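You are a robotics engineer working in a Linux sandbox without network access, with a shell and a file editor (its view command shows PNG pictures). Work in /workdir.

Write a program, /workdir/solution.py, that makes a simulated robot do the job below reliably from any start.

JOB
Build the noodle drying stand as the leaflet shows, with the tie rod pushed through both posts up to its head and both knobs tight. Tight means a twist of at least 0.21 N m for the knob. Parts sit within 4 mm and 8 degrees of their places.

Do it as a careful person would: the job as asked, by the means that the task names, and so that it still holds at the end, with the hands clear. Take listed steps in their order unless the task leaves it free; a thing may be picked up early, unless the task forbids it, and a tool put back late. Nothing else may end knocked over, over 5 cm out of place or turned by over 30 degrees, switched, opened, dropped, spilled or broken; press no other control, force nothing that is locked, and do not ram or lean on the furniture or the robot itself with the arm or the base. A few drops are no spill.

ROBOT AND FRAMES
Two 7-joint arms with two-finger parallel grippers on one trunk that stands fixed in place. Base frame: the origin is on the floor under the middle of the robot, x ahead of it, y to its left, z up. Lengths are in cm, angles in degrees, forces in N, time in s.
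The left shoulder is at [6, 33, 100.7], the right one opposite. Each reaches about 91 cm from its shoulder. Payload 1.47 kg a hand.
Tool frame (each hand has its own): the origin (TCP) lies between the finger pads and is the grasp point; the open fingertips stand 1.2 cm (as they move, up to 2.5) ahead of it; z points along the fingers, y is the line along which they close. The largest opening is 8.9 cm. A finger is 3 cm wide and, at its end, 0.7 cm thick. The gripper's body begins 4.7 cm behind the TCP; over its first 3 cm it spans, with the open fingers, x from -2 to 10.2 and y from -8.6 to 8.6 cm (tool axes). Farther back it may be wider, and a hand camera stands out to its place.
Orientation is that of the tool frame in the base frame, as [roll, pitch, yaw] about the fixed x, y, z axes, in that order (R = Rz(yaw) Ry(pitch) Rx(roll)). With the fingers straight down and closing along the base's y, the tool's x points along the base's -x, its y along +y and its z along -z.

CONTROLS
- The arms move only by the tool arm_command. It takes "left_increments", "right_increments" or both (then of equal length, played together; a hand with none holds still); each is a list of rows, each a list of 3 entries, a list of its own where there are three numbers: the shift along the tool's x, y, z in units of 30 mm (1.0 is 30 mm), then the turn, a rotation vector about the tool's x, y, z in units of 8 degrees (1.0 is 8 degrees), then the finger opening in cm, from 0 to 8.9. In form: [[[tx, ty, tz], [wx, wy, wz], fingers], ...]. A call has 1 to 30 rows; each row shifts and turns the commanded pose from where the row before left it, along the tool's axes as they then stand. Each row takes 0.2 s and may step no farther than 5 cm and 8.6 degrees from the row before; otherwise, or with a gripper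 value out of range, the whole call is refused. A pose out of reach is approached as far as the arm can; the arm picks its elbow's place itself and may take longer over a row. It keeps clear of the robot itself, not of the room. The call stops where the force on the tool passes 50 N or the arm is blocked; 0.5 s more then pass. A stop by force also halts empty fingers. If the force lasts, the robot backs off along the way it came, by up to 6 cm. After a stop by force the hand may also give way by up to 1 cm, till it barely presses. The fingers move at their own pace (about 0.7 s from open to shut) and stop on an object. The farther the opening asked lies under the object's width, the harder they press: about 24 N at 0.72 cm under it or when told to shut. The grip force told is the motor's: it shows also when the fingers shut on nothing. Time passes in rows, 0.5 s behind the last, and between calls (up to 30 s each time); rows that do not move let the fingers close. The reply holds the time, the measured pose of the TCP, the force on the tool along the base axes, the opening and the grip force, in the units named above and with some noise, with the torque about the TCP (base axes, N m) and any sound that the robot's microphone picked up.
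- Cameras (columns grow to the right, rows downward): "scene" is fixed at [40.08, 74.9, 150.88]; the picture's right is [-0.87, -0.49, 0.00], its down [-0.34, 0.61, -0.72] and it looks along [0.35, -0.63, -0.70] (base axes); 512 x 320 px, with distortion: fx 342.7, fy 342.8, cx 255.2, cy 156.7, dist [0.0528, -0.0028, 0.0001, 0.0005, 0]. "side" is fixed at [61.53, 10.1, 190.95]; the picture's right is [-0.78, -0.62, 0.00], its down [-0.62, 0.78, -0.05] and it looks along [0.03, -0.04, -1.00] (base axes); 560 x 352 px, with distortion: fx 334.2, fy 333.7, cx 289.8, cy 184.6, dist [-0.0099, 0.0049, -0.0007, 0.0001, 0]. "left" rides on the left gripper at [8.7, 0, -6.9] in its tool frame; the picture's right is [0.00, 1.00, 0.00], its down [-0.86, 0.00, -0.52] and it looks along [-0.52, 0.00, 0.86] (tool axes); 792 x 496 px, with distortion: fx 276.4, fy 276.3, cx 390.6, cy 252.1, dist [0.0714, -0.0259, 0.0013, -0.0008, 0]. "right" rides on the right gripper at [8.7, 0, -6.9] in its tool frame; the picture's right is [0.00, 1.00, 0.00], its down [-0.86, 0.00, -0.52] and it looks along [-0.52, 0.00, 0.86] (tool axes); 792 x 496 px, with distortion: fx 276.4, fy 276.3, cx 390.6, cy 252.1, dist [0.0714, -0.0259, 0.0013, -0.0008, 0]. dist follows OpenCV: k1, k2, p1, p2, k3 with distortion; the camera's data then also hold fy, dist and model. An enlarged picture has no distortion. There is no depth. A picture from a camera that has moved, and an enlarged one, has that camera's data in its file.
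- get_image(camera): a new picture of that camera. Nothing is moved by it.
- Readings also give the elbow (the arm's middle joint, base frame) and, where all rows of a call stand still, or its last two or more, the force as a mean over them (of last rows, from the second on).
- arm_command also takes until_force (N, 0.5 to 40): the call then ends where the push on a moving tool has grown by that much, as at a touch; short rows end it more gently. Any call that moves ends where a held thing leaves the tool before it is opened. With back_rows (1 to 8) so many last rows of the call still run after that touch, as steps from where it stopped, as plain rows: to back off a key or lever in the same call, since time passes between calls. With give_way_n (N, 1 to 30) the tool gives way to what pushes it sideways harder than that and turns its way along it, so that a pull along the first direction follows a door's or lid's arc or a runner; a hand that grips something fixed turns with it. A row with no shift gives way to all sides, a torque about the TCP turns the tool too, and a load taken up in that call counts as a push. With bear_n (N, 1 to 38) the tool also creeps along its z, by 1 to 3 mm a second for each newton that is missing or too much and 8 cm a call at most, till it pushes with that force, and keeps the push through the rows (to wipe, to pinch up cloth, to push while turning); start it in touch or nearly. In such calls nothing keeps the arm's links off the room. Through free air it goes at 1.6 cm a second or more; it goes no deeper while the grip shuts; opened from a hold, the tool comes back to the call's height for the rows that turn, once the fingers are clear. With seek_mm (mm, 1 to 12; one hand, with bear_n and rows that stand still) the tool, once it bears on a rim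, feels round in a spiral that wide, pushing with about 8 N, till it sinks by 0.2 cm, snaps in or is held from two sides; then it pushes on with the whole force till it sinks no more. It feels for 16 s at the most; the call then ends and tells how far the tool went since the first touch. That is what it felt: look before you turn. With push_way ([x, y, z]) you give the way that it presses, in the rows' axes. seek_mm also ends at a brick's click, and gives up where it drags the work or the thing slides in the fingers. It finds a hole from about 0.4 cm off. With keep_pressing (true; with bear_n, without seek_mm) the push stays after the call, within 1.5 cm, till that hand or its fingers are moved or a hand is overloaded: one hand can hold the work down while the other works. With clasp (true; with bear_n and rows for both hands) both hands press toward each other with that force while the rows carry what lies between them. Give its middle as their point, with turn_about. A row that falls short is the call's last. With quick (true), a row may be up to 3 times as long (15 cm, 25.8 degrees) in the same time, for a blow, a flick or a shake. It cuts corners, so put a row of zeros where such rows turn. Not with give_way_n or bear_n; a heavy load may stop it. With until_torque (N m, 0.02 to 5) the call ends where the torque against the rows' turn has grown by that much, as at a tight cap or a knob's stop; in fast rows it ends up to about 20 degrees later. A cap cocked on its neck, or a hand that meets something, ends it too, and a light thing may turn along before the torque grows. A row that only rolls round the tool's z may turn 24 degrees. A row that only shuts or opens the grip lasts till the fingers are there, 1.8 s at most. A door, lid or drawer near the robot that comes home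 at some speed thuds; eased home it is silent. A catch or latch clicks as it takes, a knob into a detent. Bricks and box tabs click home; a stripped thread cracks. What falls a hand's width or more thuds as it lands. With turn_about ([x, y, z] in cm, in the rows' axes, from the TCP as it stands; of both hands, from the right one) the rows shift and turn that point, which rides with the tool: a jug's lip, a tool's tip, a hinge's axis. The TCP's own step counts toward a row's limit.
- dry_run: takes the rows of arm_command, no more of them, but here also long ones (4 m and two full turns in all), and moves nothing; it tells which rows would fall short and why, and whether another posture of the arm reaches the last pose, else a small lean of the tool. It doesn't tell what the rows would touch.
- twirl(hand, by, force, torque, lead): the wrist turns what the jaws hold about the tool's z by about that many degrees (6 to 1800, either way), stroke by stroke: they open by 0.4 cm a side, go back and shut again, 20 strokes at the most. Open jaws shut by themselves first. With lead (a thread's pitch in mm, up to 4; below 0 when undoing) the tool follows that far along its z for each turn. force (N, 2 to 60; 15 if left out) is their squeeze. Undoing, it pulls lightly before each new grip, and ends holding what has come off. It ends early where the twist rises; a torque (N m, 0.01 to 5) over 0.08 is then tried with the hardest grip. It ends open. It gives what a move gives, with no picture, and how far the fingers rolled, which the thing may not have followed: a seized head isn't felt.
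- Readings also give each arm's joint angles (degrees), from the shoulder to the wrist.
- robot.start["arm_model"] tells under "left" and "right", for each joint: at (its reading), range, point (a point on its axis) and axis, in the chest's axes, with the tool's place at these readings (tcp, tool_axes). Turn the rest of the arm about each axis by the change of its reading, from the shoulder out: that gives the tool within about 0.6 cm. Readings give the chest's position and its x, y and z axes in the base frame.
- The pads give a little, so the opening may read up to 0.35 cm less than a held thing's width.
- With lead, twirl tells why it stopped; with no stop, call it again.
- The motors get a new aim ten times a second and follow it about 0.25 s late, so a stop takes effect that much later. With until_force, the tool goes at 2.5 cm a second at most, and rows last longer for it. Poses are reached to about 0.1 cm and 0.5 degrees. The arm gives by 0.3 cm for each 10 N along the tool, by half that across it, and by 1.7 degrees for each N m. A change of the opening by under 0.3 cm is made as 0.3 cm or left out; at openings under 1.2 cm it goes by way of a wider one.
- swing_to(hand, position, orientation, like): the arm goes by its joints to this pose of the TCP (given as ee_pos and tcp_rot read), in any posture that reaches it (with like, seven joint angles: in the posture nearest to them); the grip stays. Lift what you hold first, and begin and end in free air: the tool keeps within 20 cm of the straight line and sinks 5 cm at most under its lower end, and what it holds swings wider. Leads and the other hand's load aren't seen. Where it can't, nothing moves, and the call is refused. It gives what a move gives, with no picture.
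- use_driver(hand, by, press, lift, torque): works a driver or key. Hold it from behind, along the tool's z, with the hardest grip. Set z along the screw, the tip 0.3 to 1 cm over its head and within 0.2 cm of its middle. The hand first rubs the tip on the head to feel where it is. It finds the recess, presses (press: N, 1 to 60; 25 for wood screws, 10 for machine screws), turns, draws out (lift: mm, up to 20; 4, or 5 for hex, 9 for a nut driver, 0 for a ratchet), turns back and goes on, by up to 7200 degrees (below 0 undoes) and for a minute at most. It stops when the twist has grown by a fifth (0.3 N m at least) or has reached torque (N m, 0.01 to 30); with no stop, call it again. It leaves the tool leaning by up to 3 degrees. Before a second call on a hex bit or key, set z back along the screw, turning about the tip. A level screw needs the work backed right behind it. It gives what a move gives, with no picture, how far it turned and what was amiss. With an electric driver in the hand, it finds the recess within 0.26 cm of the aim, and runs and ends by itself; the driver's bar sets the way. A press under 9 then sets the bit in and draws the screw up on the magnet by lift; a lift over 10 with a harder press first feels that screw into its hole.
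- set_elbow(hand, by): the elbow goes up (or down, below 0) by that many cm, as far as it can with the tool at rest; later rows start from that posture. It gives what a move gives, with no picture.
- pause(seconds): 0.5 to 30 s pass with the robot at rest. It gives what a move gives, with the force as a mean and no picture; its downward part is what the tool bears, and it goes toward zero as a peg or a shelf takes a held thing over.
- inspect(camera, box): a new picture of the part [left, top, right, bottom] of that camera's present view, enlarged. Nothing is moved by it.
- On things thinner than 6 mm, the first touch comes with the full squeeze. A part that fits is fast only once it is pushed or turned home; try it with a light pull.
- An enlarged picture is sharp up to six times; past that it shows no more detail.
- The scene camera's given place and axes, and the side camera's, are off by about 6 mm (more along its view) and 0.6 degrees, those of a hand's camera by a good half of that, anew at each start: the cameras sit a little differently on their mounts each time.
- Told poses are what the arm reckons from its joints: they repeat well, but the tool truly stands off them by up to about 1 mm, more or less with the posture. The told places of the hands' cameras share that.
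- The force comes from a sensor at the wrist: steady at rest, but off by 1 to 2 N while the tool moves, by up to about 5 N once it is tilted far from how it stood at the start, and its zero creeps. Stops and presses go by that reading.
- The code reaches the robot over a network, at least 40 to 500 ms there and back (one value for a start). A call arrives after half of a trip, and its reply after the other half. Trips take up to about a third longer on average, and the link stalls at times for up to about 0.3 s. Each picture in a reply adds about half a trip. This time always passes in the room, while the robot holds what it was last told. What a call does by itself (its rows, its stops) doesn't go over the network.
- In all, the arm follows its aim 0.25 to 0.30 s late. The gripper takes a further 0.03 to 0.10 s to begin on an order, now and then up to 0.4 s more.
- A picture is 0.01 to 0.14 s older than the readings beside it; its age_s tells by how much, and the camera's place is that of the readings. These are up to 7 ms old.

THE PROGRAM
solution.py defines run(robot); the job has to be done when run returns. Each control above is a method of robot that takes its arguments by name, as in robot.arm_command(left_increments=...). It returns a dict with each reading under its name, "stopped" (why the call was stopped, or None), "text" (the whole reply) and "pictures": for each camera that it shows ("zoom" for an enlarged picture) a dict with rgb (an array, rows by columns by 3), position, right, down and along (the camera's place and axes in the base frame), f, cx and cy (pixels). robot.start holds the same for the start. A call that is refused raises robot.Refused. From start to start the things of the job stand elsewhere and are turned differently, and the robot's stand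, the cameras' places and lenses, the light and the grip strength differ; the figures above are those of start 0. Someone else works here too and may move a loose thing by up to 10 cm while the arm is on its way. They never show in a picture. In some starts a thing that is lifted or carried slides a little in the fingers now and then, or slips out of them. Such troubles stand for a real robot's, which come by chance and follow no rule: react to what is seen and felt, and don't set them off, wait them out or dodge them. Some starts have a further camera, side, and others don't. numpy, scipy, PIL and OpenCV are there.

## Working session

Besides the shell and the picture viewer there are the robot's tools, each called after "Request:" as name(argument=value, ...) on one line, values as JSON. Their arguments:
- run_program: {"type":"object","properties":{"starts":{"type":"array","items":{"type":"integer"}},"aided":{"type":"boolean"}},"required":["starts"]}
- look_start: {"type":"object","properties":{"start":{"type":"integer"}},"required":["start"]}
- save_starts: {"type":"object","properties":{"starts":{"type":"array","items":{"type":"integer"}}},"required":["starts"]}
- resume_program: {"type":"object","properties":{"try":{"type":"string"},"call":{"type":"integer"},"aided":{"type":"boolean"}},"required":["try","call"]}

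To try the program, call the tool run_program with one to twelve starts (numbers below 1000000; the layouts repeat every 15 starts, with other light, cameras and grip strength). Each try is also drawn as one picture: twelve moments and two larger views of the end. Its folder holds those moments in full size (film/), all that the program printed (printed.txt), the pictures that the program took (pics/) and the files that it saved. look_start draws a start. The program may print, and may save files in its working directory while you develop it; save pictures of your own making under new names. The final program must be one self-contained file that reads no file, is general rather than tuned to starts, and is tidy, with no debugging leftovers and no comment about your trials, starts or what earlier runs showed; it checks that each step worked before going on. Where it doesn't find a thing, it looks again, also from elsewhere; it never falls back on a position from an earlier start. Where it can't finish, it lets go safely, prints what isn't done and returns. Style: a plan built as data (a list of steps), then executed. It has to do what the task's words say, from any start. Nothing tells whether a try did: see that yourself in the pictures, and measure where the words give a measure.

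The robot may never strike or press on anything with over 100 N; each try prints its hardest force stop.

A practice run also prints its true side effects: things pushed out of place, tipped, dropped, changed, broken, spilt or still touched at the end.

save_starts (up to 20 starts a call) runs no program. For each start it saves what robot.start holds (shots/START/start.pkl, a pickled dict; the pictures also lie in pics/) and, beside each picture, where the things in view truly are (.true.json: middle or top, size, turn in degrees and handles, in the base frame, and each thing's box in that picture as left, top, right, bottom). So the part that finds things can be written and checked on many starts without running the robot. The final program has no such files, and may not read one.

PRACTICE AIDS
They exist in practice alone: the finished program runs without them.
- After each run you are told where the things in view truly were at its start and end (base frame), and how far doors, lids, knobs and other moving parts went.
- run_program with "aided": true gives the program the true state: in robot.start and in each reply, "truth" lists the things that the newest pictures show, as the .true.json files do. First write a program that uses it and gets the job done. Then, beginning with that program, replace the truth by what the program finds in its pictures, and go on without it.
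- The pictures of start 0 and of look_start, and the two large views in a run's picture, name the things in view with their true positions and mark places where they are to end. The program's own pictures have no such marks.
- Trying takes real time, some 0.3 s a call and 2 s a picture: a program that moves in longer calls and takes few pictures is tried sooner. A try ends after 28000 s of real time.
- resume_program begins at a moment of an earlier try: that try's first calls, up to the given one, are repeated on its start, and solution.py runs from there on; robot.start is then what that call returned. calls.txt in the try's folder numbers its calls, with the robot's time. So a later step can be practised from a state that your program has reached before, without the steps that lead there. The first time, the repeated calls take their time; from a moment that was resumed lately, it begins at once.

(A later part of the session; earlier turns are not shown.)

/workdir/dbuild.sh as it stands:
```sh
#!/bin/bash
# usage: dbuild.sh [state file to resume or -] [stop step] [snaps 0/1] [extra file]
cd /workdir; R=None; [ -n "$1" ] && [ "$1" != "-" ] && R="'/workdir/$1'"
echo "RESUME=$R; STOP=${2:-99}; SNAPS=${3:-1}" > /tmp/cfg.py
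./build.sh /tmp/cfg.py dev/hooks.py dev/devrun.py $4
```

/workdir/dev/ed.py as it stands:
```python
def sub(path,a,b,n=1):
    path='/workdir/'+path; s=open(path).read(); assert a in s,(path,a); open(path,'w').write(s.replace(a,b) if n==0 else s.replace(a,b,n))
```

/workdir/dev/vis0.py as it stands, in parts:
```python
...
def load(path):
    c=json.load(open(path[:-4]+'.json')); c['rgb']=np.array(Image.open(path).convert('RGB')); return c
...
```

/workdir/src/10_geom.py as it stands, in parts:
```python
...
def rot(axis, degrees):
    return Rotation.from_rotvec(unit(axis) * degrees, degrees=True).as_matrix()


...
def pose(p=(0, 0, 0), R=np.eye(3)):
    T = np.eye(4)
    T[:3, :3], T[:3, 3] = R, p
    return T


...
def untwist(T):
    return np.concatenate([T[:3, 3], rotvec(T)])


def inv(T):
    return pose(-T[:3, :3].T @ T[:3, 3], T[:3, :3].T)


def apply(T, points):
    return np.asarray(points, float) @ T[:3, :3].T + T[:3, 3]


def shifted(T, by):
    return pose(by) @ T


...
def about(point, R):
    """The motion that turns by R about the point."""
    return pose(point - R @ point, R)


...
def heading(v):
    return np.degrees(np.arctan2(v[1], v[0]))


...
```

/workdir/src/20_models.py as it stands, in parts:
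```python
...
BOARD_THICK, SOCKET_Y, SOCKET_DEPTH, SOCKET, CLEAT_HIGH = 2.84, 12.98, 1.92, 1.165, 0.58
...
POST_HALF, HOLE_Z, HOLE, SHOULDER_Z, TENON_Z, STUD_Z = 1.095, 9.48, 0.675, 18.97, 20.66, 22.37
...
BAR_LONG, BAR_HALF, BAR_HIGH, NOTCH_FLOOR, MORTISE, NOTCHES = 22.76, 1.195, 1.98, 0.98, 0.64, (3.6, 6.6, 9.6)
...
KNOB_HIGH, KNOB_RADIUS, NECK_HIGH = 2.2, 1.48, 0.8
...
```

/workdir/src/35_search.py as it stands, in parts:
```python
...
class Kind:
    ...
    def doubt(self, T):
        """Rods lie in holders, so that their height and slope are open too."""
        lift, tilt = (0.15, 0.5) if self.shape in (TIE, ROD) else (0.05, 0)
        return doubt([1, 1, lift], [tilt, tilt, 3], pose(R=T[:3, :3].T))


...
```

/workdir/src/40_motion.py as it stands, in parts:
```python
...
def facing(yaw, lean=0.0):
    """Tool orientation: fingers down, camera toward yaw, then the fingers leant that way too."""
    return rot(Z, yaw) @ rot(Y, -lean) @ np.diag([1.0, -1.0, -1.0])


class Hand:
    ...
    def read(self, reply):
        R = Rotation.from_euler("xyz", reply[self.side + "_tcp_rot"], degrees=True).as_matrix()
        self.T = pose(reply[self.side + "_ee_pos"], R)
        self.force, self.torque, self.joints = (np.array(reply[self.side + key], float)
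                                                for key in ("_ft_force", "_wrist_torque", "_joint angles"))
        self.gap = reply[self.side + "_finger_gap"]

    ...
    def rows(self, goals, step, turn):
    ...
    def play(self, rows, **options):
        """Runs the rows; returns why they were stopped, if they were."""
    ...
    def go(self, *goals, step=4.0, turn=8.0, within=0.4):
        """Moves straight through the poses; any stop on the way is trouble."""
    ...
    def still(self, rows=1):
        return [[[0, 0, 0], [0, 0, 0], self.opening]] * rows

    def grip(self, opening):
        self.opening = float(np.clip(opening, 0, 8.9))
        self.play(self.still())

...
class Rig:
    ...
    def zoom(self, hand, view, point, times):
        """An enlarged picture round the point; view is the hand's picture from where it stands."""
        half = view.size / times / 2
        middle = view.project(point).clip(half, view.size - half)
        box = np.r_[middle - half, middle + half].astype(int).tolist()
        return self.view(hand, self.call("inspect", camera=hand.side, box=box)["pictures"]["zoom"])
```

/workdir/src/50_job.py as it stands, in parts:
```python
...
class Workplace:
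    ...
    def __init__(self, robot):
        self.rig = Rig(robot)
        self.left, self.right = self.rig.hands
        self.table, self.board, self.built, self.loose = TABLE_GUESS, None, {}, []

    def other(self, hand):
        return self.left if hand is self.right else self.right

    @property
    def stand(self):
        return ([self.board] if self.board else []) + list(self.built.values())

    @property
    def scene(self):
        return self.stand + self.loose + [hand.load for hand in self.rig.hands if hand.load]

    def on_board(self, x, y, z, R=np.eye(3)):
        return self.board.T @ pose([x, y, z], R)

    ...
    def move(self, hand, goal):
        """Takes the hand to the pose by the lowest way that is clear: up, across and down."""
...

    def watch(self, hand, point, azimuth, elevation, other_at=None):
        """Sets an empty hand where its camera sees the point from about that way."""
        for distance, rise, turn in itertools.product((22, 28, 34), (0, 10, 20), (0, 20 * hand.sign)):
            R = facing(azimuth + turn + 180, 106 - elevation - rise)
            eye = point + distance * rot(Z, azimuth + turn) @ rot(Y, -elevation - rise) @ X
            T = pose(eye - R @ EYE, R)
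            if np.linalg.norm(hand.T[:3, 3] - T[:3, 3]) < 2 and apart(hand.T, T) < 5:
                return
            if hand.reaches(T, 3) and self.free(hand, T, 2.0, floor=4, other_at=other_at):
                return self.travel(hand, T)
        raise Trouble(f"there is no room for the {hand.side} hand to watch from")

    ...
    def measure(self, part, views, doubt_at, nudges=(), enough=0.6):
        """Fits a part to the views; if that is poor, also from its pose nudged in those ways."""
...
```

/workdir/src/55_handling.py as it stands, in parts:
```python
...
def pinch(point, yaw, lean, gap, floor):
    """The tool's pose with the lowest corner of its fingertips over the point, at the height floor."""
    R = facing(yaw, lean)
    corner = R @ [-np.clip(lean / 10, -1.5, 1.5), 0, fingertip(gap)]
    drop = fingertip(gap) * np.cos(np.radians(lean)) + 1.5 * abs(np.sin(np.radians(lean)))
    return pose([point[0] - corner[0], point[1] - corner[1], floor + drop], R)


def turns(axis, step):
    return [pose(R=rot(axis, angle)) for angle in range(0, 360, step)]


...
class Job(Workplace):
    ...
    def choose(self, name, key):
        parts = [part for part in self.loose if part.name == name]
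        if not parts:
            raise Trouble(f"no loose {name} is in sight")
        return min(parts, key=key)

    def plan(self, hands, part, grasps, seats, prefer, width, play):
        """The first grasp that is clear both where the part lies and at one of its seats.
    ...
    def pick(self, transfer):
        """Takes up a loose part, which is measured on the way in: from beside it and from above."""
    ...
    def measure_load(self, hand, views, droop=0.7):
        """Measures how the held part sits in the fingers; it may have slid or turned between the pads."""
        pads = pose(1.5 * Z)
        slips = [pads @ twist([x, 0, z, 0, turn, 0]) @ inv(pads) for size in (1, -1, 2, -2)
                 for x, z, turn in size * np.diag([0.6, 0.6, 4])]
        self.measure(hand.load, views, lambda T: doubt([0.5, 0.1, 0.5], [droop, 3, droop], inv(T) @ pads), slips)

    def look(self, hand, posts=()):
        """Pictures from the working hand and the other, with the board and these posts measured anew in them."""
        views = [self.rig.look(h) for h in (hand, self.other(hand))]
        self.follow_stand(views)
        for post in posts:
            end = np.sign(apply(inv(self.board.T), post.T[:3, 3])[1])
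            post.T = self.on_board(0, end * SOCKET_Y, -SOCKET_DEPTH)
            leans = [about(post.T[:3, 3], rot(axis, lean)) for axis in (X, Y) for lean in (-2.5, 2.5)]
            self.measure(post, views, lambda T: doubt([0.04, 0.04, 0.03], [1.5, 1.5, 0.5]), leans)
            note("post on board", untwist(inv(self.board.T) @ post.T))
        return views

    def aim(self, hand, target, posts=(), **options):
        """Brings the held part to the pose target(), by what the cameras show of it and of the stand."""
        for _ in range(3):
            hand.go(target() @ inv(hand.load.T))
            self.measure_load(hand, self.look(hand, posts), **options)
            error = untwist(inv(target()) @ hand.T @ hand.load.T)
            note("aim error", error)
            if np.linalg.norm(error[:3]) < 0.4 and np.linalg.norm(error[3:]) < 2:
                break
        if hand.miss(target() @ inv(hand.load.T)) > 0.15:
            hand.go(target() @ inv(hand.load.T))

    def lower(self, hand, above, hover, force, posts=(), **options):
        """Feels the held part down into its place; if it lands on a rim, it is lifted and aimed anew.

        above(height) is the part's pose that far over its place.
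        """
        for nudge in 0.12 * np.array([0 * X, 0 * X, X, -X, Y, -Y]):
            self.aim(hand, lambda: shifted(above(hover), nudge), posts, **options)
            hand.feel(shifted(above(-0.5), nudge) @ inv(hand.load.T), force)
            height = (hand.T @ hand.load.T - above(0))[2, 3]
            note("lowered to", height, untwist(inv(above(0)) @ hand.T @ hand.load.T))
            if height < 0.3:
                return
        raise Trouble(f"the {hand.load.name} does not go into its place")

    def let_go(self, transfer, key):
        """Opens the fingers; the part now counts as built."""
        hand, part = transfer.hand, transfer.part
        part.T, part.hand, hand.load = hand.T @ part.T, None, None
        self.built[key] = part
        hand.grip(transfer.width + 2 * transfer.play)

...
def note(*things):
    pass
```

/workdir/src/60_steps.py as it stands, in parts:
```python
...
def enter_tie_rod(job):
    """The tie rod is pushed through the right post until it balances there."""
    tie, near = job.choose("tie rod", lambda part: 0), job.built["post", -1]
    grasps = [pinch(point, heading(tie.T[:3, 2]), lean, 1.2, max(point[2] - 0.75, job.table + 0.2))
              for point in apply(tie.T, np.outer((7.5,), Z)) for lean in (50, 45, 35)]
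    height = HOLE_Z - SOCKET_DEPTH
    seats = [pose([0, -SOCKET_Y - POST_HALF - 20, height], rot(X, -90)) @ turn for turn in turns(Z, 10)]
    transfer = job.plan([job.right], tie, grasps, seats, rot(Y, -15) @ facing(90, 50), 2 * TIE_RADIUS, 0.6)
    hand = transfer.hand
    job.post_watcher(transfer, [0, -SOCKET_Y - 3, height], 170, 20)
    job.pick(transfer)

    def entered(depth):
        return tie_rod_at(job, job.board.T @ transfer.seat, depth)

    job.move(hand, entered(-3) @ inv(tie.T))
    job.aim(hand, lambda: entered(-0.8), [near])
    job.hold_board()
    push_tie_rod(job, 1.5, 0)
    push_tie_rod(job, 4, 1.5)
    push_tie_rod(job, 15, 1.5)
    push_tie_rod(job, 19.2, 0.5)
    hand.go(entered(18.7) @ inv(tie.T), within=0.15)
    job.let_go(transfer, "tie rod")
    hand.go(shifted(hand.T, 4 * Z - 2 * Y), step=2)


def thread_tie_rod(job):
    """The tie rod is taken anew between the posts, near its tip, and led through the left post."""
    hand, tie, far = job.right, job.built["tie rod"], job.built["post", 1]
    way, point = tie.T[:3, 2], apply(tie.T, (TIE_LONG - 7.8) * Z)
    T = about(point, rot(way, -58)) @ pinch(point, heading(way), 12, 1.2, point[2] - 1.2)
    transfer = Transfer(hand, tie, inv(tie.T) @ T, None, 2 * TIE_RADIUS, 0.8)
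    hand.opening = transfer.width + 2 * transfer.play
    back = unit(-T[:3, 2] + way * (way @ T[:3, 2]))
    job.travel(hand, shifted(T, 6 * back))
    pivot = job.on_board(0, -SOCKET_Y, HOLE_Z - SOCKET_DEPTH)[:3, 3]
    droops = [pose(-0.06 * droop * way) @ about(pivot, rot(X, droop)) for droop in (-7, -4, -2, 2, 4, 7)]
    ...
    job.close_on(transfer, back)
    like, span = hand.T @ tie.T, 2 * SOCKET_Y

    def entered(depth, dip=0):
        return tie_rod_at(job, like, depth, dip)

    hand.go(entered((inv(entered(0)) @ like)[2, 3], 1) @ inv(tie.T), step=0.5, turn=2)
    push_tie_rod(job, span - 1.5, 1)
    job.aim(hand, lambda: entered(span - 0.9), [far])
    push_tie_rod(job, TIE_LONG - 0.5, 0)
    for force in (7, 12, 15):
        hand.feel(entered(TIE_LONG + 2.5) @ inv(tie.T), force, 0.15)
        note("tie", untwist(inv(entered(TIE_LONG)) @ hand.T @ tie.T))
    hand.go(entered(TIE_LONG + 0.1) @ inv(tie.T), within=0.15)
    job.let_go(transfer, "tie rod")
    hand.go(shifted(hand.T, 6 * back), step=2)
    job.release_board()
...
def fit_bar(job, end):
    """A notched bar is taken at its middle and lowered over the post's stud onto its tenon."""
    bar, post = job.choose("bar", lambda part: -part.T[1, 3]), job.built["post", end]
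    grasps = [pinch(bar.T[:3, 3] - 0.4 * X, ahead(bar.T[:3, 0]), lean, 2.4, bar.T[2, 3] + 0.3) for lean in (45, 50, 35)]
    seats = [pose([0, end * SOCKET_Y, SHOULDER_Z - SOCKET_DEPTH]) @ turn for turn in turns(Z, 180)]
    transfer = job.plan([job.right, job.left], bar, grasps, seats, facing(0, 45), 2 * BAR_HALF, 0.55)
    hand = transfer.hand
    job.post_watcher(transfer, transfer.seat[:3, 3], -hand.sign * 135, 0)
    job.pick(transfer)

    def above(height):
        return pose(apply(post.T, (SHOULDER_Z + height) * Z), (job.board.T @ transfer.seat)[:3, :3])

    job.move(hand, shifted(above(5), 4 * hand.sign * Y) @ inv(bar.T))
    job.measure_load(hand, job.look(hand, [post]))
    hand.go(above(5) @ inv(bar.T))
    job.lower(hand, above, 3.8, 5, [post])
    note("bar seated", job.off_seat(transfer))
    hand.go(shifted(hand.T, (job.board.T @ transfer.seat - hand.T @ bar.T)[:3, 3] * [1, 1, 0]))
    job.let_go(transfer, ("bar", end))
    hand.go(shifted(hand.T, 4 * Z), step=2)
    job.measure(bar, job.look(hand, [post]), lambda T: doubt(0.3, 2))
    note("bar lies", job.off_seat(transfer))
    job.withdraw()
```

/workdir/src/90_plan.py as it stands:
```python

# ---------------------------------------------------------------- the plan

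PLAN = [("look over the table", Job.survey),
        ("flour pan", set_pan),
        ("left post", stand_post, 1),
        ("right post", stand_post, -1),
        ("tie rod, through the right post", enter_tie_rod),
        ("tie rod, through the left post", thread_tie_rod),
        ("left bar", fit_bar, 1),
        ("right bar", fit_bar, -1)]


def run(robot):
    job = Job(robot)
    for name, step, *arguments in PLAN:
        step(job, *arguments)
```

View /tmp/a.jpg

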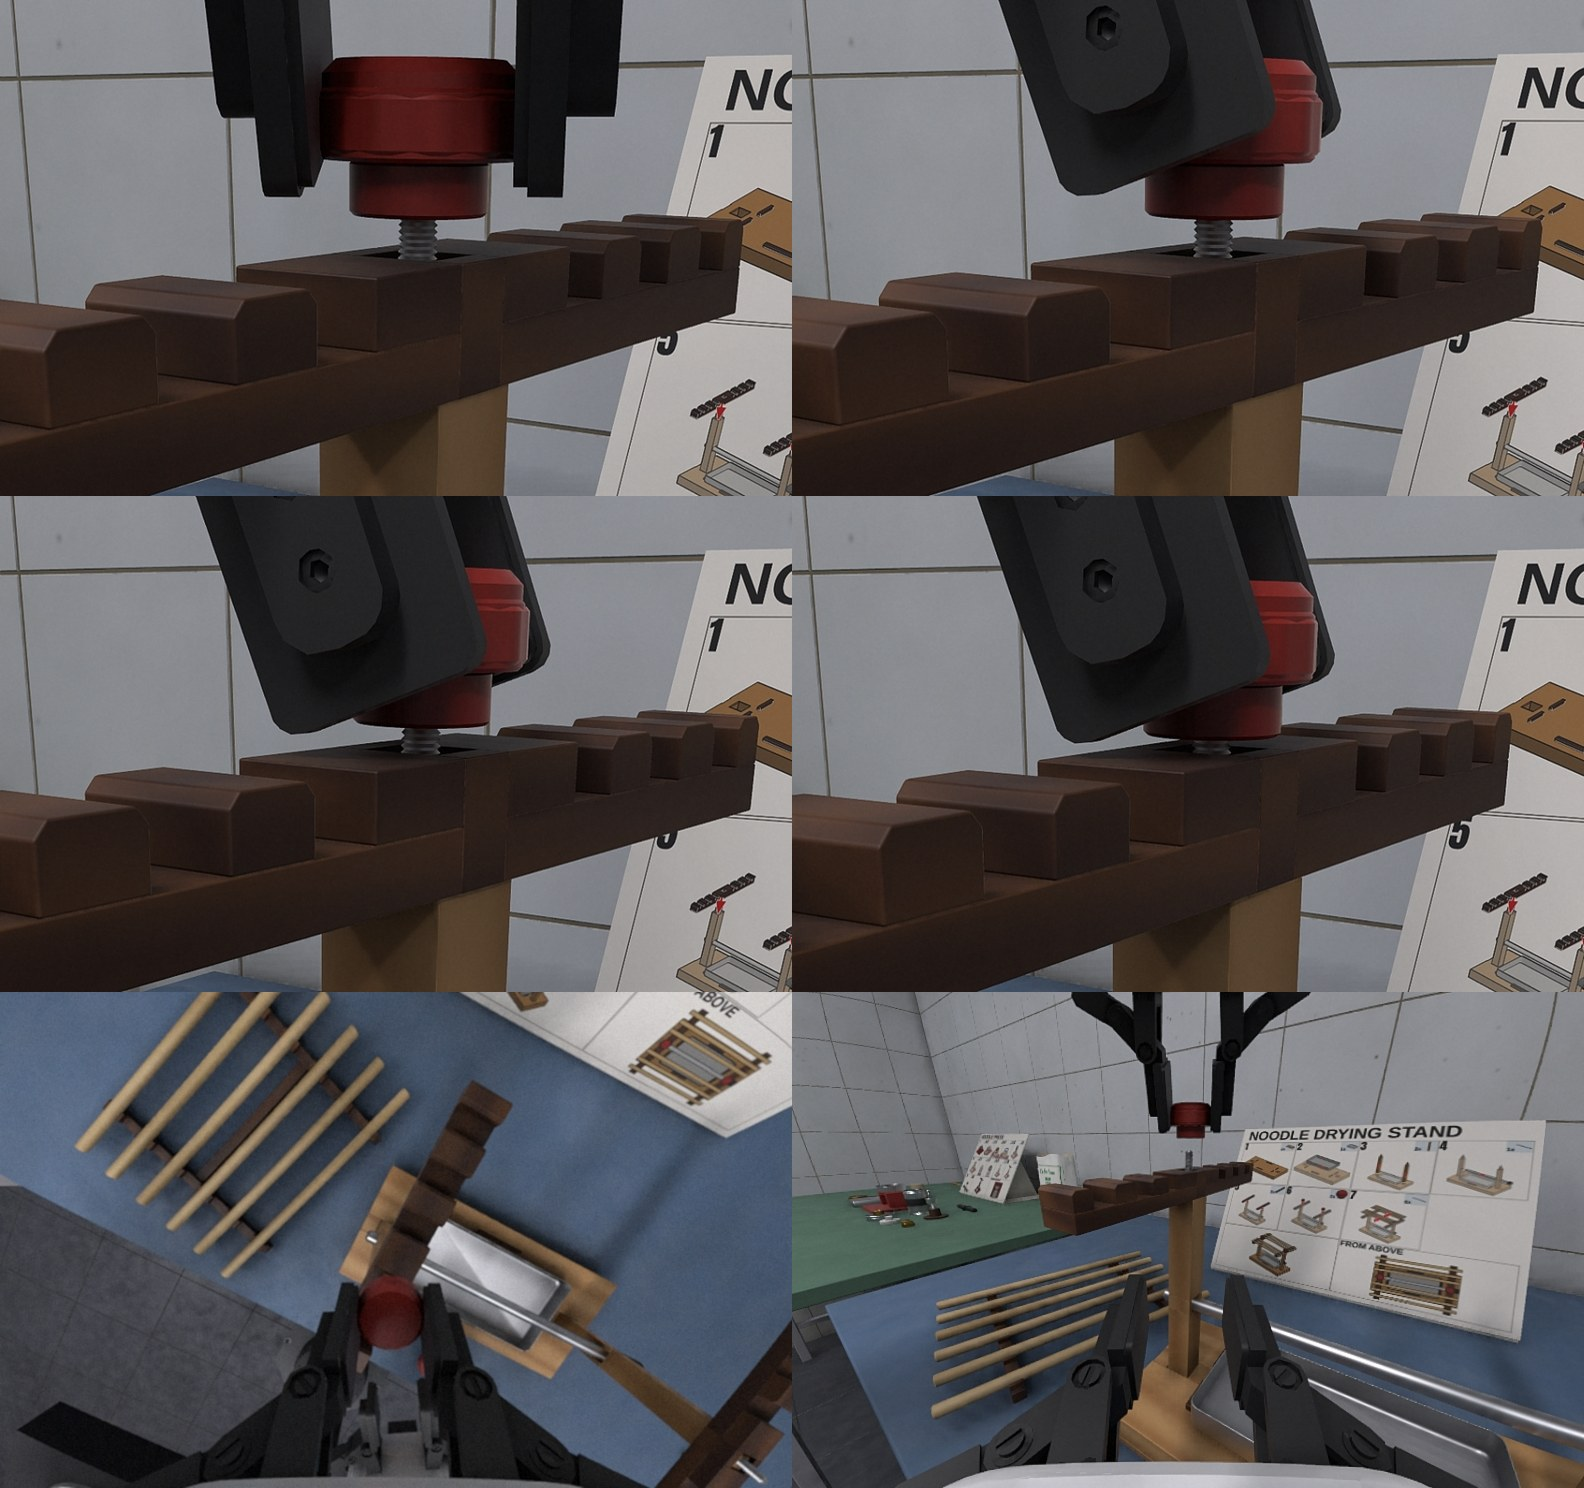

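```bash
cd /workdir && python3 - <<'E'
import sys; sys.path.insert(0,'dev')
from ed import sub
sub('src/50_job.py','''    def watch(self, hand, point, azimuth, elevation, other_at=None):
        """Sets an empty hand where its camera sees the point from about that way."""
        for distance, rise, turn in itertools.product((22, 28, 34), (0, 10, 20), (0, 20 * hand.sign)):
''','''    def watch(self, hand, point, azimuth, elevation, other_at=None, nearest=22):
        """Sets an empty hand where its camera sees the point from about that way."""
        for distance, rise, turn in itertools.product(nearest + np.array([0, 6, 12]), (0, 10, 20), (0, 20 * hand.sign)):
''')
sub('src/50_job.py','''    @property
    def stand(self):''','''    def hand_at(self, end):
        return self.left if end > 0 else self.right

    @property
    def stand(self):''')
sub('src/55_handling.py','''        for post in posts:
            end = np.sign(apply(inv(self.board.T), post.T[:3, 3])[1])
            post.T = self.on_board(0, end * SOCKET_Y, -SOCKET_DEPTH)
            leans = [about(post.T[:3, 3], rot(axis, lean)) for axis in (X, Y) for lean in (-2.5, 2.5)]
            self.measure(post, views, lambda T: doubt([0.04, 0.04, 0.03], [1.5, 1.5, 0.5]), leans)
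            note("post on board", untwist(inv(self.board.T) @ post.T))
        return views
''','''        for end in ends:
            self.measure_upright(end, views)
        return views

    def measure_upright(self, end, views):
        """Measures a post, which may lean in its socket, and the bar and the knob on it."""
        post, bar, knob = (self.built.get((name, end)) for name in ("post", "bar", "knob"))
        post.T = self.on_board(0, end * SOCKET_Y, -SOCKET_DEPTH)
        leans = [about(post.T[:3, 3], rot(axis, lean)) for axis in (X, Y) for lean in (-2.5, 2.5)]
        self.measure(post, views, lambda T: doubt([0.04, 0.04, 0.03], [1.5, 1.5, 0.5]), leans)
        note("post on board", untwist(inv(self.board.T) @ post.T))
        if bar:
            bar.T = post.T @ pose(SHOULDER_Z * Z)
            spins = [about(bar.T[:3, 3], rot(Z, spin)) for spin in (-7, -3.5, 3.5, 7)]
            self.measure(bar, views, lambda T: doubt(0.2, [1, 1, 4]), spins)
            note("bar on board", untwist(inv(self.board.T) @ bar.T))
        if knob:
            knob.T = bar.T @ pose((BAR_HIGH + 0.2) * Z)
            self.measure(knob, views, lambda T: doubt([0.06, 0.06, 0.4], 0.1), [pose(-0.2 * Z), pose(0.4 * Z)])
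            note("knob on bar", untwist(inv(bar.T @ pose(BAR_HIGH * Z)) @ knob.T))
''')
sub('src/55_handling.py','def look(self, hand, posts=()):','def look(self, hand, ends=()):')
sub('src/55_handling.py','with the board and these posts measured anew in them','with the board and its posts at these ends measured anew')
sub('src/55_handling.py','posts=(), **options','ends=(), **options',0)
sub('src/55_handling.py','self.look(hand, posts)','self.look(hand, ends)')
sub('src/55_handling.py','nudge), posts, **options','nudge), ends, **options')
sub('src/60_steps.py','entered(-0.8), [near])','entered(-0.8), [-1])')
sub('src/60_steps.py','entered(span - 0.9), [far])','entered(span - 0.9), [1])')
sub('src/60_steps.py','tie, near = job.choose("tie rod", lambda part: 0), job.built["post", -1]','tie = job.choose("tie rod", lambda part: 0)')
sub('src/60_steps.py','hand, tie, far = job.right, job.built["tie rod"], job.built["post", 1]','hand, tie = job.right, job.built["tie rod"]')
sub('src/60_steps.py','job.measure_load(hand, job.look(hand, [post]))','job.measure_load(hand, job.look(hand, [end]))')
sub('src/60_steps.py','3.8, 5, [post])','3.8, 5, [end])')
sub('src/60_steps.py','''    job.measure(bar, job.look(hand, [post]), lambda T: doubt(0.3, 2))
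''','''    job.look(hand, [end])
''')
s=open('src/60_steps.py').read()
s+='''

STROKE, PITCH, THREAD_LONG = 110, 0.1, 0.6


def knob_grasp(T, yaw):
    """The tool's pose round a knob at T. It leans, since upright it would be out of the arm's reach."""
    return pinch(T[:3, 3] - 1.4 * rot(Z, yaw) @ X, yaw, 20, 2 * KNOB_RADIUS, T[2, 3] + 0.4)


def stroke_start(job, end):
    """The tool's yaw at the beginning of a stroke."""
    return heading(job.on_board(0, end * SOCKET_Y, 0)[:3, 3] - job.hand_at(end).shoulder) + STROKE / 2


def arc(T, axis, degrees, step=8.0, sink=0.0):
    """Poses from T on round the vertical line through the point axis."""
    shares = np.linspace(0, 1, int(abs(degrees) / step) + 2)[1:]
    return [shifted(about(axis, rot(Z, share * degrees)) @ T, -share * sink * Z) for share in shares]


def watch_knob(job, end):
    hand, top = job.hand_at(end), job.built["bar", end].T @ pose(BAR_HIGH * Z)
    busy = [hand.T] + arc(knob_grasp(top, stroke_start(job, end)), top[:3, 3], -STROKE, 30)
    job.watch(job.other(hand), top[:3, 3], -end * 125, 10, busy, 28)


def start_knob(job, end):
    """A knob is set on the post's stud and given its first turn under a light press."""
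    hand, bar = job.hand_at(end), job.built["bar", end]
    knob = job.choose("knob", lambda part: -end * part.T[1, 3])
    grasps = [knob_grasp(knob.T, heading(knob.T[:3, 3] - hand.shoulder) + end * turn)
              for turn in (0, -20, 20, -40, 40, -60, 60)]
    seats = [pose([0, end * SOCKET_Y, SHOULDER_Z + BAR_HIGH - SOCKET_DEPTH]) @ turn for turn in turns(Z, 5)]
    transfer = job.plan([hand], knob, grasps, seats, facing(stroke_start(job, end), 20), 2 * KNOB_RADIUS, 0.55)
    job.pick(transfer)

    def above(height):
        return pose(apply(bar.T, (BAR_HIGH + THREAD_LONG + height) * Z), (job.board.T @ transfer.seat)[:3, :3])

    job.move(hand, above(3.5) @ inv(knob.T))
    watch_knob(job, end)
    job.look(hand, [end])
    job.lower(hand, above, 1.6, 3, [end])
    start, axis = hand.command, (hand.T @ knob.T)[:3, 3]
    for count in range(3):
        if count:
            hand.go(*arc(arc(start, axis, -STROKE)[-1], axis, STROKE), turn=8.5)
            hand.grip(0)
        hand.play(hand.rows(arc(start, axis, -STROKE), 1, 8.5), bear_n=3, push_way=(-start[2, :3]).tolist(),
                  until_torque=0.2)
        if hand.load:
            job.let_go(transfer, ("knob", end))
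        else:
            hand.grip(transfer.width + 2 * transfer.play)
    hand.go(*arc(arc(start, axis, -STROKE)[-1], axis, STROKE), turn=8.5)
    job.look(hand, [end])
'''
open('src/60_steps.py','w').write(s)
sub('src/90_plan.py','''("right bar", fit_bar, -1)]''','''("right bar", fit_bar, -1),
        ("left knob, started", start_knob, 1)]''')
E
cat > dev/e10.py <<'E'

def tt(top): return [(t['name'],t['centre'],t['yaw'],t['tilt']) for t in TRUTH[0] if t['name']=='base board' or t['name'] in('knob','notched bar','post') and abs(t['centre'][1]-top[1])<3 and t['centre'][2]>80]
def knob_test(job,end):
    hand=job.hand_at(end); other=job.other(hand); knob=job.built['knob',end]; bar=job.built['bar',end]
    left=(inv(bar.T)@knob.T)[2,3]-BAR_HIGH; axis=knob.T[:3,3]; first=knob_grasp(knob.T,stroke_start(job,end))
    hand.go(first)
    def peek():
        v=job.rig.look(other); job.rig.zoom(other,v,axis,5); note(tt(axis))
    done=False
    for k in range(26):
        start=shifted(first,-min(left,k*STROKE/360*PITCH)*Z); way=arc(start,axis,-STROKE,sink=0.03)
        hand.opening=0
        if k<13: st=hand.play(hand.still()+hand.rows(way,1,8.5),until_torque=0.25)
        else:
            hand.grip(0)
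            for g in way:
                st=hand.play(hand.rows([g],1,2.7),until_torque=0.15)
                if hand.torque[2]>0.13 or st: done=True; break
        note('stroke',k,st)
        if done or st: break
        hand.opening=4.1
        hand.play(hand.still()+hand.rows(arc(way[-1],axis,STROKE),1,8.5))
        if k%4==0: peek()
    peek()
    T=hand.command
    for a in range(2,40,2):
        hand.play(hand.rows([about(axis,rot(Z,-a))@T],1,1.1)); note('turned',a,hand.torque[2])
        if a%6==0: peek()
        if hand.torque[2]>0.5: break
    peek(); hand.grip(4.1); peek()
    hand.go(shifted(hand.T,4*Z)); job.look(hand,[end])
PLAN.append(('knob test',knob_test,1))
E
./dbuild.sh runs/021_start3/state_08.pkl 99 1 dev/e10.py
```

```text
(no output)
```

Request:
resume_program(try="021_start3", call=230, aided=true)

```text
start 3: the program ran to its end; ended at 432 s after 12 calls; force stops 0; side effects: dr knob1 is still touched; picture: runs/024_start3/film.png
truly, at the start (base frame, cm): base board middle [70.7, 0.8, 75.7], turned -88.0 degrees; post middle [70.9, -19.6, 75.1], turned -83.0 degrees; notched bar middle [72.2, -31.3, 75.0], turned -89.0 degrees; post middle [68.3, -26.2, 75.1], turned -85.0 degrees; notched bar middle [74.6, -39.1, 75.0], turned -91.0 degrees; tie rod middle [72.2, -45.6, 75.8], turned -99.0 degrees; drying rod middle [76.0, 44.5, 75.8], turned -107.0 degrees; drying rod middle [74.8, 40.5, 75.8], turned -107.0 degrees; drying rod middle [73.6, 36.5, 75.8], turned -107.0 degrees; drying rod middle [72.4, 32.4, 75.8], turned -107.0 degrees; drying rod middle [71.2, 28.4, 75.8], turned -107.0 degrees; drying rod middle [69.9, 24.3, 75.8], turned -107.0 degrees; flour pan middle [88.0, 3.7, 75.1], turned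 -87.0 degrees; knob middle [58.6, 10.7, 75.1], turned -98.0 degrees; knob middle [56.5, -1.0, 75.1], turned -82.0 degrees
truly, at the end (base frame, cm): base board middle [70.7, 0.8, 75.7], turned -88.0 degrees; post middle [70.1, 13.5, 86.1], turned -87.0 degrees; notched bar middle [70.1, 13.4, 94.9], turned -87.0 degrees; post middle [71.2, -12.3, 86.1], turned -87.0 degrees; notched bar middle [71.3, -12.3, 94.9], turned -87.0 degrees; tie rod middle [70.7, 0.2, 84.3], turned 3.0 degrees; drying rod middle [76.0, 44.5, 75.8], turned -107.0 degrees; drying rod middle [74.8, 40.5, 75.8], turned -107.0 degrees; drying rod middle [73.6, 36.5, 75.8], turned -107.0 degrees; drying rod middle [72.4, 32.4, 75.8], turned -107.0 degrees; drying rod middle [71.2, 28.4, 75.8], turned -107.0 degrees; drying rod middle [69.9, 24.3, 75.8], turned -107.0 degrees; flour pan middle [70.6, 0.6, 78.0], turned -88.0 degrees; knob middle [70.2, 13.7, 101.0], turned -36.0 degrees; knob middle [56.5, -1.0, 75.1], turned -82.0 degrees; rod holder middle [73.0, 34.4, 74.9], turned -107.0 degrees
step 8 left knob, started from call 230
, end)
    ~~~~~~~~~~^^^^^^^^^^
  File "solution.py", line 1224, in watch_knob
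    job.watch(job.other(hand), top[:3, 3], -end * 125, 10, busy, 28)
    ~~~~~~~~~^^^^^^^^^^^^^^^^^^^^^^^^^^^^^^^^^^^^^^^^^^^^^^^^^^^^^^^
  File "solution.py", line 783, in watch
    return self.travel(hand, T)
           ~~~~~~~~~~~^^^^^^^^^
  File "solution.py", line 766, in travel
    self.move(hand, goal)
    ~~~~~~~~~^^^^^^^^^^^^
  File "solution.py", line 739, in move
    return hand.go(goal)
           ~~~~~~~^^^^^^
  File "solution.py", line 608, in go
    raise Trouble(f"the {self.side} hand could not get to {goals[0][:3, 3].round(1)}")
<run_path>.Trouble: the right hand could not get to [53.9  2.4 92.8]
```

```bash
cd /workdir && cat runs/024_start3/log.txt | cut -c1-520 | sed -n 8,16p
```

```text
  #237 418s arm_c l [57.8  11.05 77.31] f [-0.7 -0.1  0.8] tq [ 0.03 -0.08  0.03] gap 4.0 q [ 23  27   0 126   2   8  -2] 6 {'until_force': 5} 
  #238 419s arm_c l [57.79 11.05 77.3 ] f [-0.7 -0.1  1. ] tq [ 0.03 -0.06  0.02] gap 2.87 q [ 23  27   0 126   2   8  -2] 1  
  #239 421s arm_c l [57.75 11.07 81.24] f [-1.  -0.1  0.5] tq [ 0.02 -0.12  0.02] gap 2.87 q [ 24  21   0 126   2  13  -1] 3  
  #240 426s arm_c l [ 69.52  13.09 103.18] f [-0.4  0.5  1. ] tq [-0.1  -0.04 -0.03] gap 2.87 q [ 32  32 -13  68 -11  71  63] 18  
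  #241 431s swing r [ 53.85   2.58 107.97] f [ 0.1 -0.5 -0.2] tq [0.   0.   0.09] gap 3.43 q [ 123  -29  -82  136 -176   50  148]   
  #242 432s arm_c r [ 53.72   2.64 105.56] f [ 0.2 -0.3 -0.3] tq [ 0.01 -0.01  0.07] gap 3.43 q [ 101   -1  -64  137 -176   52  176] 4  ['right hand out of reach, approached as far as the arm can: row 1 (row 1: joint 5, 7 at its end (1 is at the shoulder); short by 1.4 cm and 1.0 degrees)']
Traceback (most recent call last):
  File "solution.py", line 1351, in run
    try: step(job,*arguments)
```

View /workdir/runs/024_start3/film.png

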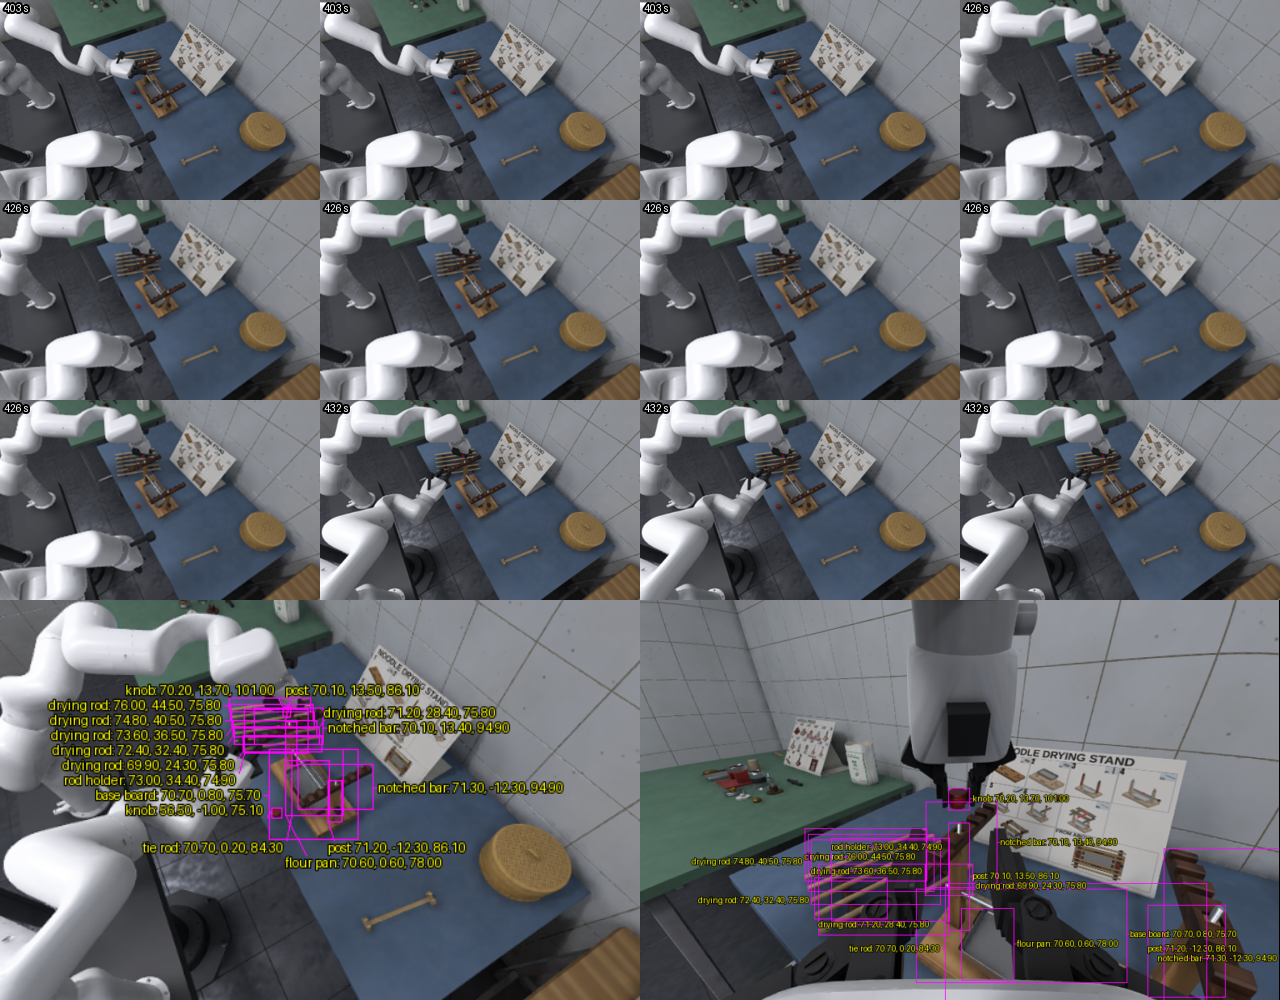

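```bash
cd /workdir && python3 - <<'E'
import pickle,numpy as np
np.set_printoptions(precision=3,suppress=True,linewidth=150)
d=pickle.load(open('shots/0/start.pkl','rb'))
for s in ('left','right'):
    m=d['arm_model'][s]
    for k,v in m.items(): print(s,k,np.array(v).tolist() if not isinstance(v,str) else v)
E
grep -h swing runs/01[268]_start3/log.txt runs/021_start3/log.txt | sed -e 's/ f \[.*gap [0-9.]*//' | cut -c1-110
```

```text
left at [59.79, -34.63, -32.67, 120.89, -17.99, 89.29, -147.89]
left range [[-175.0, 175.0], [-116.0, 118.0], [-175.0, 175.0], [-3.0, 181.0], [-175.0, 175.0], [-95.0, 178.0], [-175.0, 175.0]]
left point [[6.0, 33.0, 0.0], [6.0, 33.0, 0.0], [-2.38, 47.39, 24.11], [1.9, 45.67, 26.62], [32.23, 29.39, 33.59], [32.23, 29.39, 33.59], [38.67, 25.36, 23.89]]
left axis [[0.0, 0.0, -1.0], [0.8642, 0.5032, 0.0], [0.2859, -0.4911, -0.8229], [0.5039, 0.8074, -0.3068], [-0.8462, 0.5327, 0.012], [0.5328, 0.8463, 0.0021], [-0.0015, -0.0016, 1.0]]
left slides [False, False, False, False, False, False, False]
left tcp [38.69, 25.38, 8.91]
left tool_axes [[-1.0, 0.0015, -0.0015], [0.0015, 1.0, 0.0016], [0.0015, 0.0016, -1.0]]
right at [40.9, -12.53, -2.24, 111.13, -0.47, 81.42, -141.34]
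right range [[-175.0, 175.0], [-116.0, 118.0], [-175.0, 175.0], [-3.0, 181.0], [-175.0, 175.0], [-95.0, 178.0], [-175.0, 175.0]]
right point [[6.0, -33.0, 0.0], [6.0, -33.0, 0.0], [1.2, -37.16, 28.6], [5.2, -33.96, 29.74], [32.54, -12.07, 32.28], [32.54, -12.07, 32.28], [38.46, -7.31, 22.57]]
right axis [[0.0, 0.0, 1.0], [-0.6548, 0.7558, 0.0], [-0.1639, -0.142, 0.9762], [-0.6254, 0.7802, 0.0085], [0.7707, 0.6194, -0.1497], [-0.6264, 0.7795, 0.0005], [-0.0007, 0.0, -1.0]]
right slides [False, False, False, False, False, False, False]
right tcp [38.45, -7.31, 7.59]
right tool_axes [[-1.0, -0.0022, 0.0007], [-0.0022, 1.0, 0.0], [-0.0007, 0.0, -1.0]]
  #1 3s swing l [ 41.99  37.97 109.98] q [ -8 -38  -1 135   3  64 -10]   
  #2 7s swing r [ 41.98 -38.01 110.03] q [ -8 -38  -1 135   3  64 -10]   
  #3 9s swing l [ 62.92  33.04 108.01] q [ -1  -3   1 112   0  43   0]   
  #5 11s swing l [ 63.01   8.07 108.04] q [ 46  10 -21  96 -11  50  32]   
  #14 28s swing l [ 41.97  38.02 110.01] q [ -8 -38  -1 135   3  64 -10]   
  #15 30s swing r [ 63.04 -32.99 107.99] q [ -1  -3   1 112   0  43   0]   
  #17 32s swing r [ 63.04  -8.03 108.02] q [ 46  10 -21  96 -11  50  32]   
  #26 47s swing r [ 41.96 -38.01 109.98] q [ -8 -39  -1 135   3  63 -10]   
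  #27 55s swing r [ 61.88 -12.38 108.15] q [  9  -1  10 114  12  32 -20]   
  #29 60s swing l [ 81.65  14.17 108.24] q [ 26  38 -16  63  -5  43  23]   
  #51 87s swing l [ 41.95  38.05 110.06] q [ -8 -38  -1 135   3  64 -10]   
  #53 91s swing r [ 42.13 -37.97 109.93] q [ -8 -38  -1 135   3  63 -10]   
  #54 94s swing l [ 67.6   27.96 108.15] q [-66  64  86  88   6  61 -82]   
  #56 99s swing r [ 64.32 -21.08 108.16] q [11 26  0 63  0 91  4]   
  #78 132s swing l [ 42.02  38.02 110.02] q [ -8 -38  -1 135   3  63 -10]   
  #80 137s swing r [ 41.93 -37.98 110.03] q [ -8 -39  -1 135   3  64 -10]   
  #81 140s swing l [ 58.74   2.52 108.17] q [-47  22  66 125 -61 -25  26]   
  #83 145s swing r [ 65.7  -26.42 108.14] q [ 6 28  0 60  0 92  1]   
  #105 177s swing l [ 42.    37.99 110.08] q [ -7 -39  -2 135   2  63 -10]   
  #107 183s swing r [ 42.05 -37.9  109.99] q [-10 -38   0 135   4  64 -11]   
  #108 186s swing l [ 57.02 -12.68 108.17] q [ 85  38 -32  87  97 -37 -60]   
  #110 190s swing r [ 70.38 -45.05 108.03] q [ 25   8 -35 114  22  10 -19]   
  #108 186s swing l [ 57.06 -12.68 108.14] q [ 85  39 -32  87  96 -37 -60]   
  #110 190s swing r [ 64.12 -52.31 108.1 ] q [-32  -1  14 122  34  12 -38]   
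  #128 217s swing l [ 74.66  15.41 108.13] q [-32  49  63  66   2  60 -67]   
  #141 246s swing r [ 64.33  -2.11 108.04] q [ 81  13 -59 117 -36  -2 -35]   
  #108 186s swing l [ 57.09 -12.67 108.18] q [ 85  39 -33  87  96 -37 -59]   
  #110 190s swing r [ 64.13 -52.25 108.14] q [-32  -1  15 122  33  12 -38]   
  #126 213s swing l [ 74.61  15.37 108.07] q [-32  49  63  66   2  60 -67]   
  #139 245s swing r [ 64.32  -1.9  108.15] q [ 82  14 -61 116 -35  -2 -34]   
  #164 287s swing l [ 41.93  38.13 109.96] q [ -8 -38  -1 135   3  64 -11]   
  #166 294s swing r [ 56.71 -12.13 108.14] q [-64 -64  74 147 -23 -32  79]   
  #170 301s swing r [ 41.95 -38.   109.95] q [ -8 -38  -1 135   3  64 -10]   
  #171 305s swing l [ 67.63  27.39 108.04] q [-68  76  86  93  24  57 -99]   
  #173 309s swing r [ 71.28 -39.29 108.21] q [ 31   9 -38 109  27  21 -27]   
  #171 305s swing l [ 60.2   23.51 108.12] q [ -32   -3   23  138  122   71 -142]   
  #173 309s swing r [ 71.24 -39.23 108.09] q [ 30   9 -38 109  27  21 -27]   
  #200 355s swing r [ 41.96 -37.95 110.09] q [ -8 -38  -1 135   3  64 -10]   
  #202 360s swing l [ 41.99  37.94 110.06] q [ -8 -38  -1 135   3  64 -10]   
  #203 365s swing l [ 61.4   -2.3  108.14] q [  48    9  -21  122  157   50 -160]   
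  #205 368s swing r [ 73.35 -46.95 108.1 ] q [  5  14 -19 100  30  24 -34]   
  #228 401s swing r [ 41.97 -38.05 109.94] q [ -8 -39  -1 135   3  63 -10]   
  #230 406s swing l [ 41.93  38.   110.06] q [ -9 -38  -1 135   3  64 -10]   
  #231 413s swing r [ 49.25  -0.84 108.12] q [ 143   42 -105  148 -174   55 -143]   
  #233 418s swing l [ 45.79   3.73 108.15] q [ 38 -12   0 117  -6  56  18]   
```

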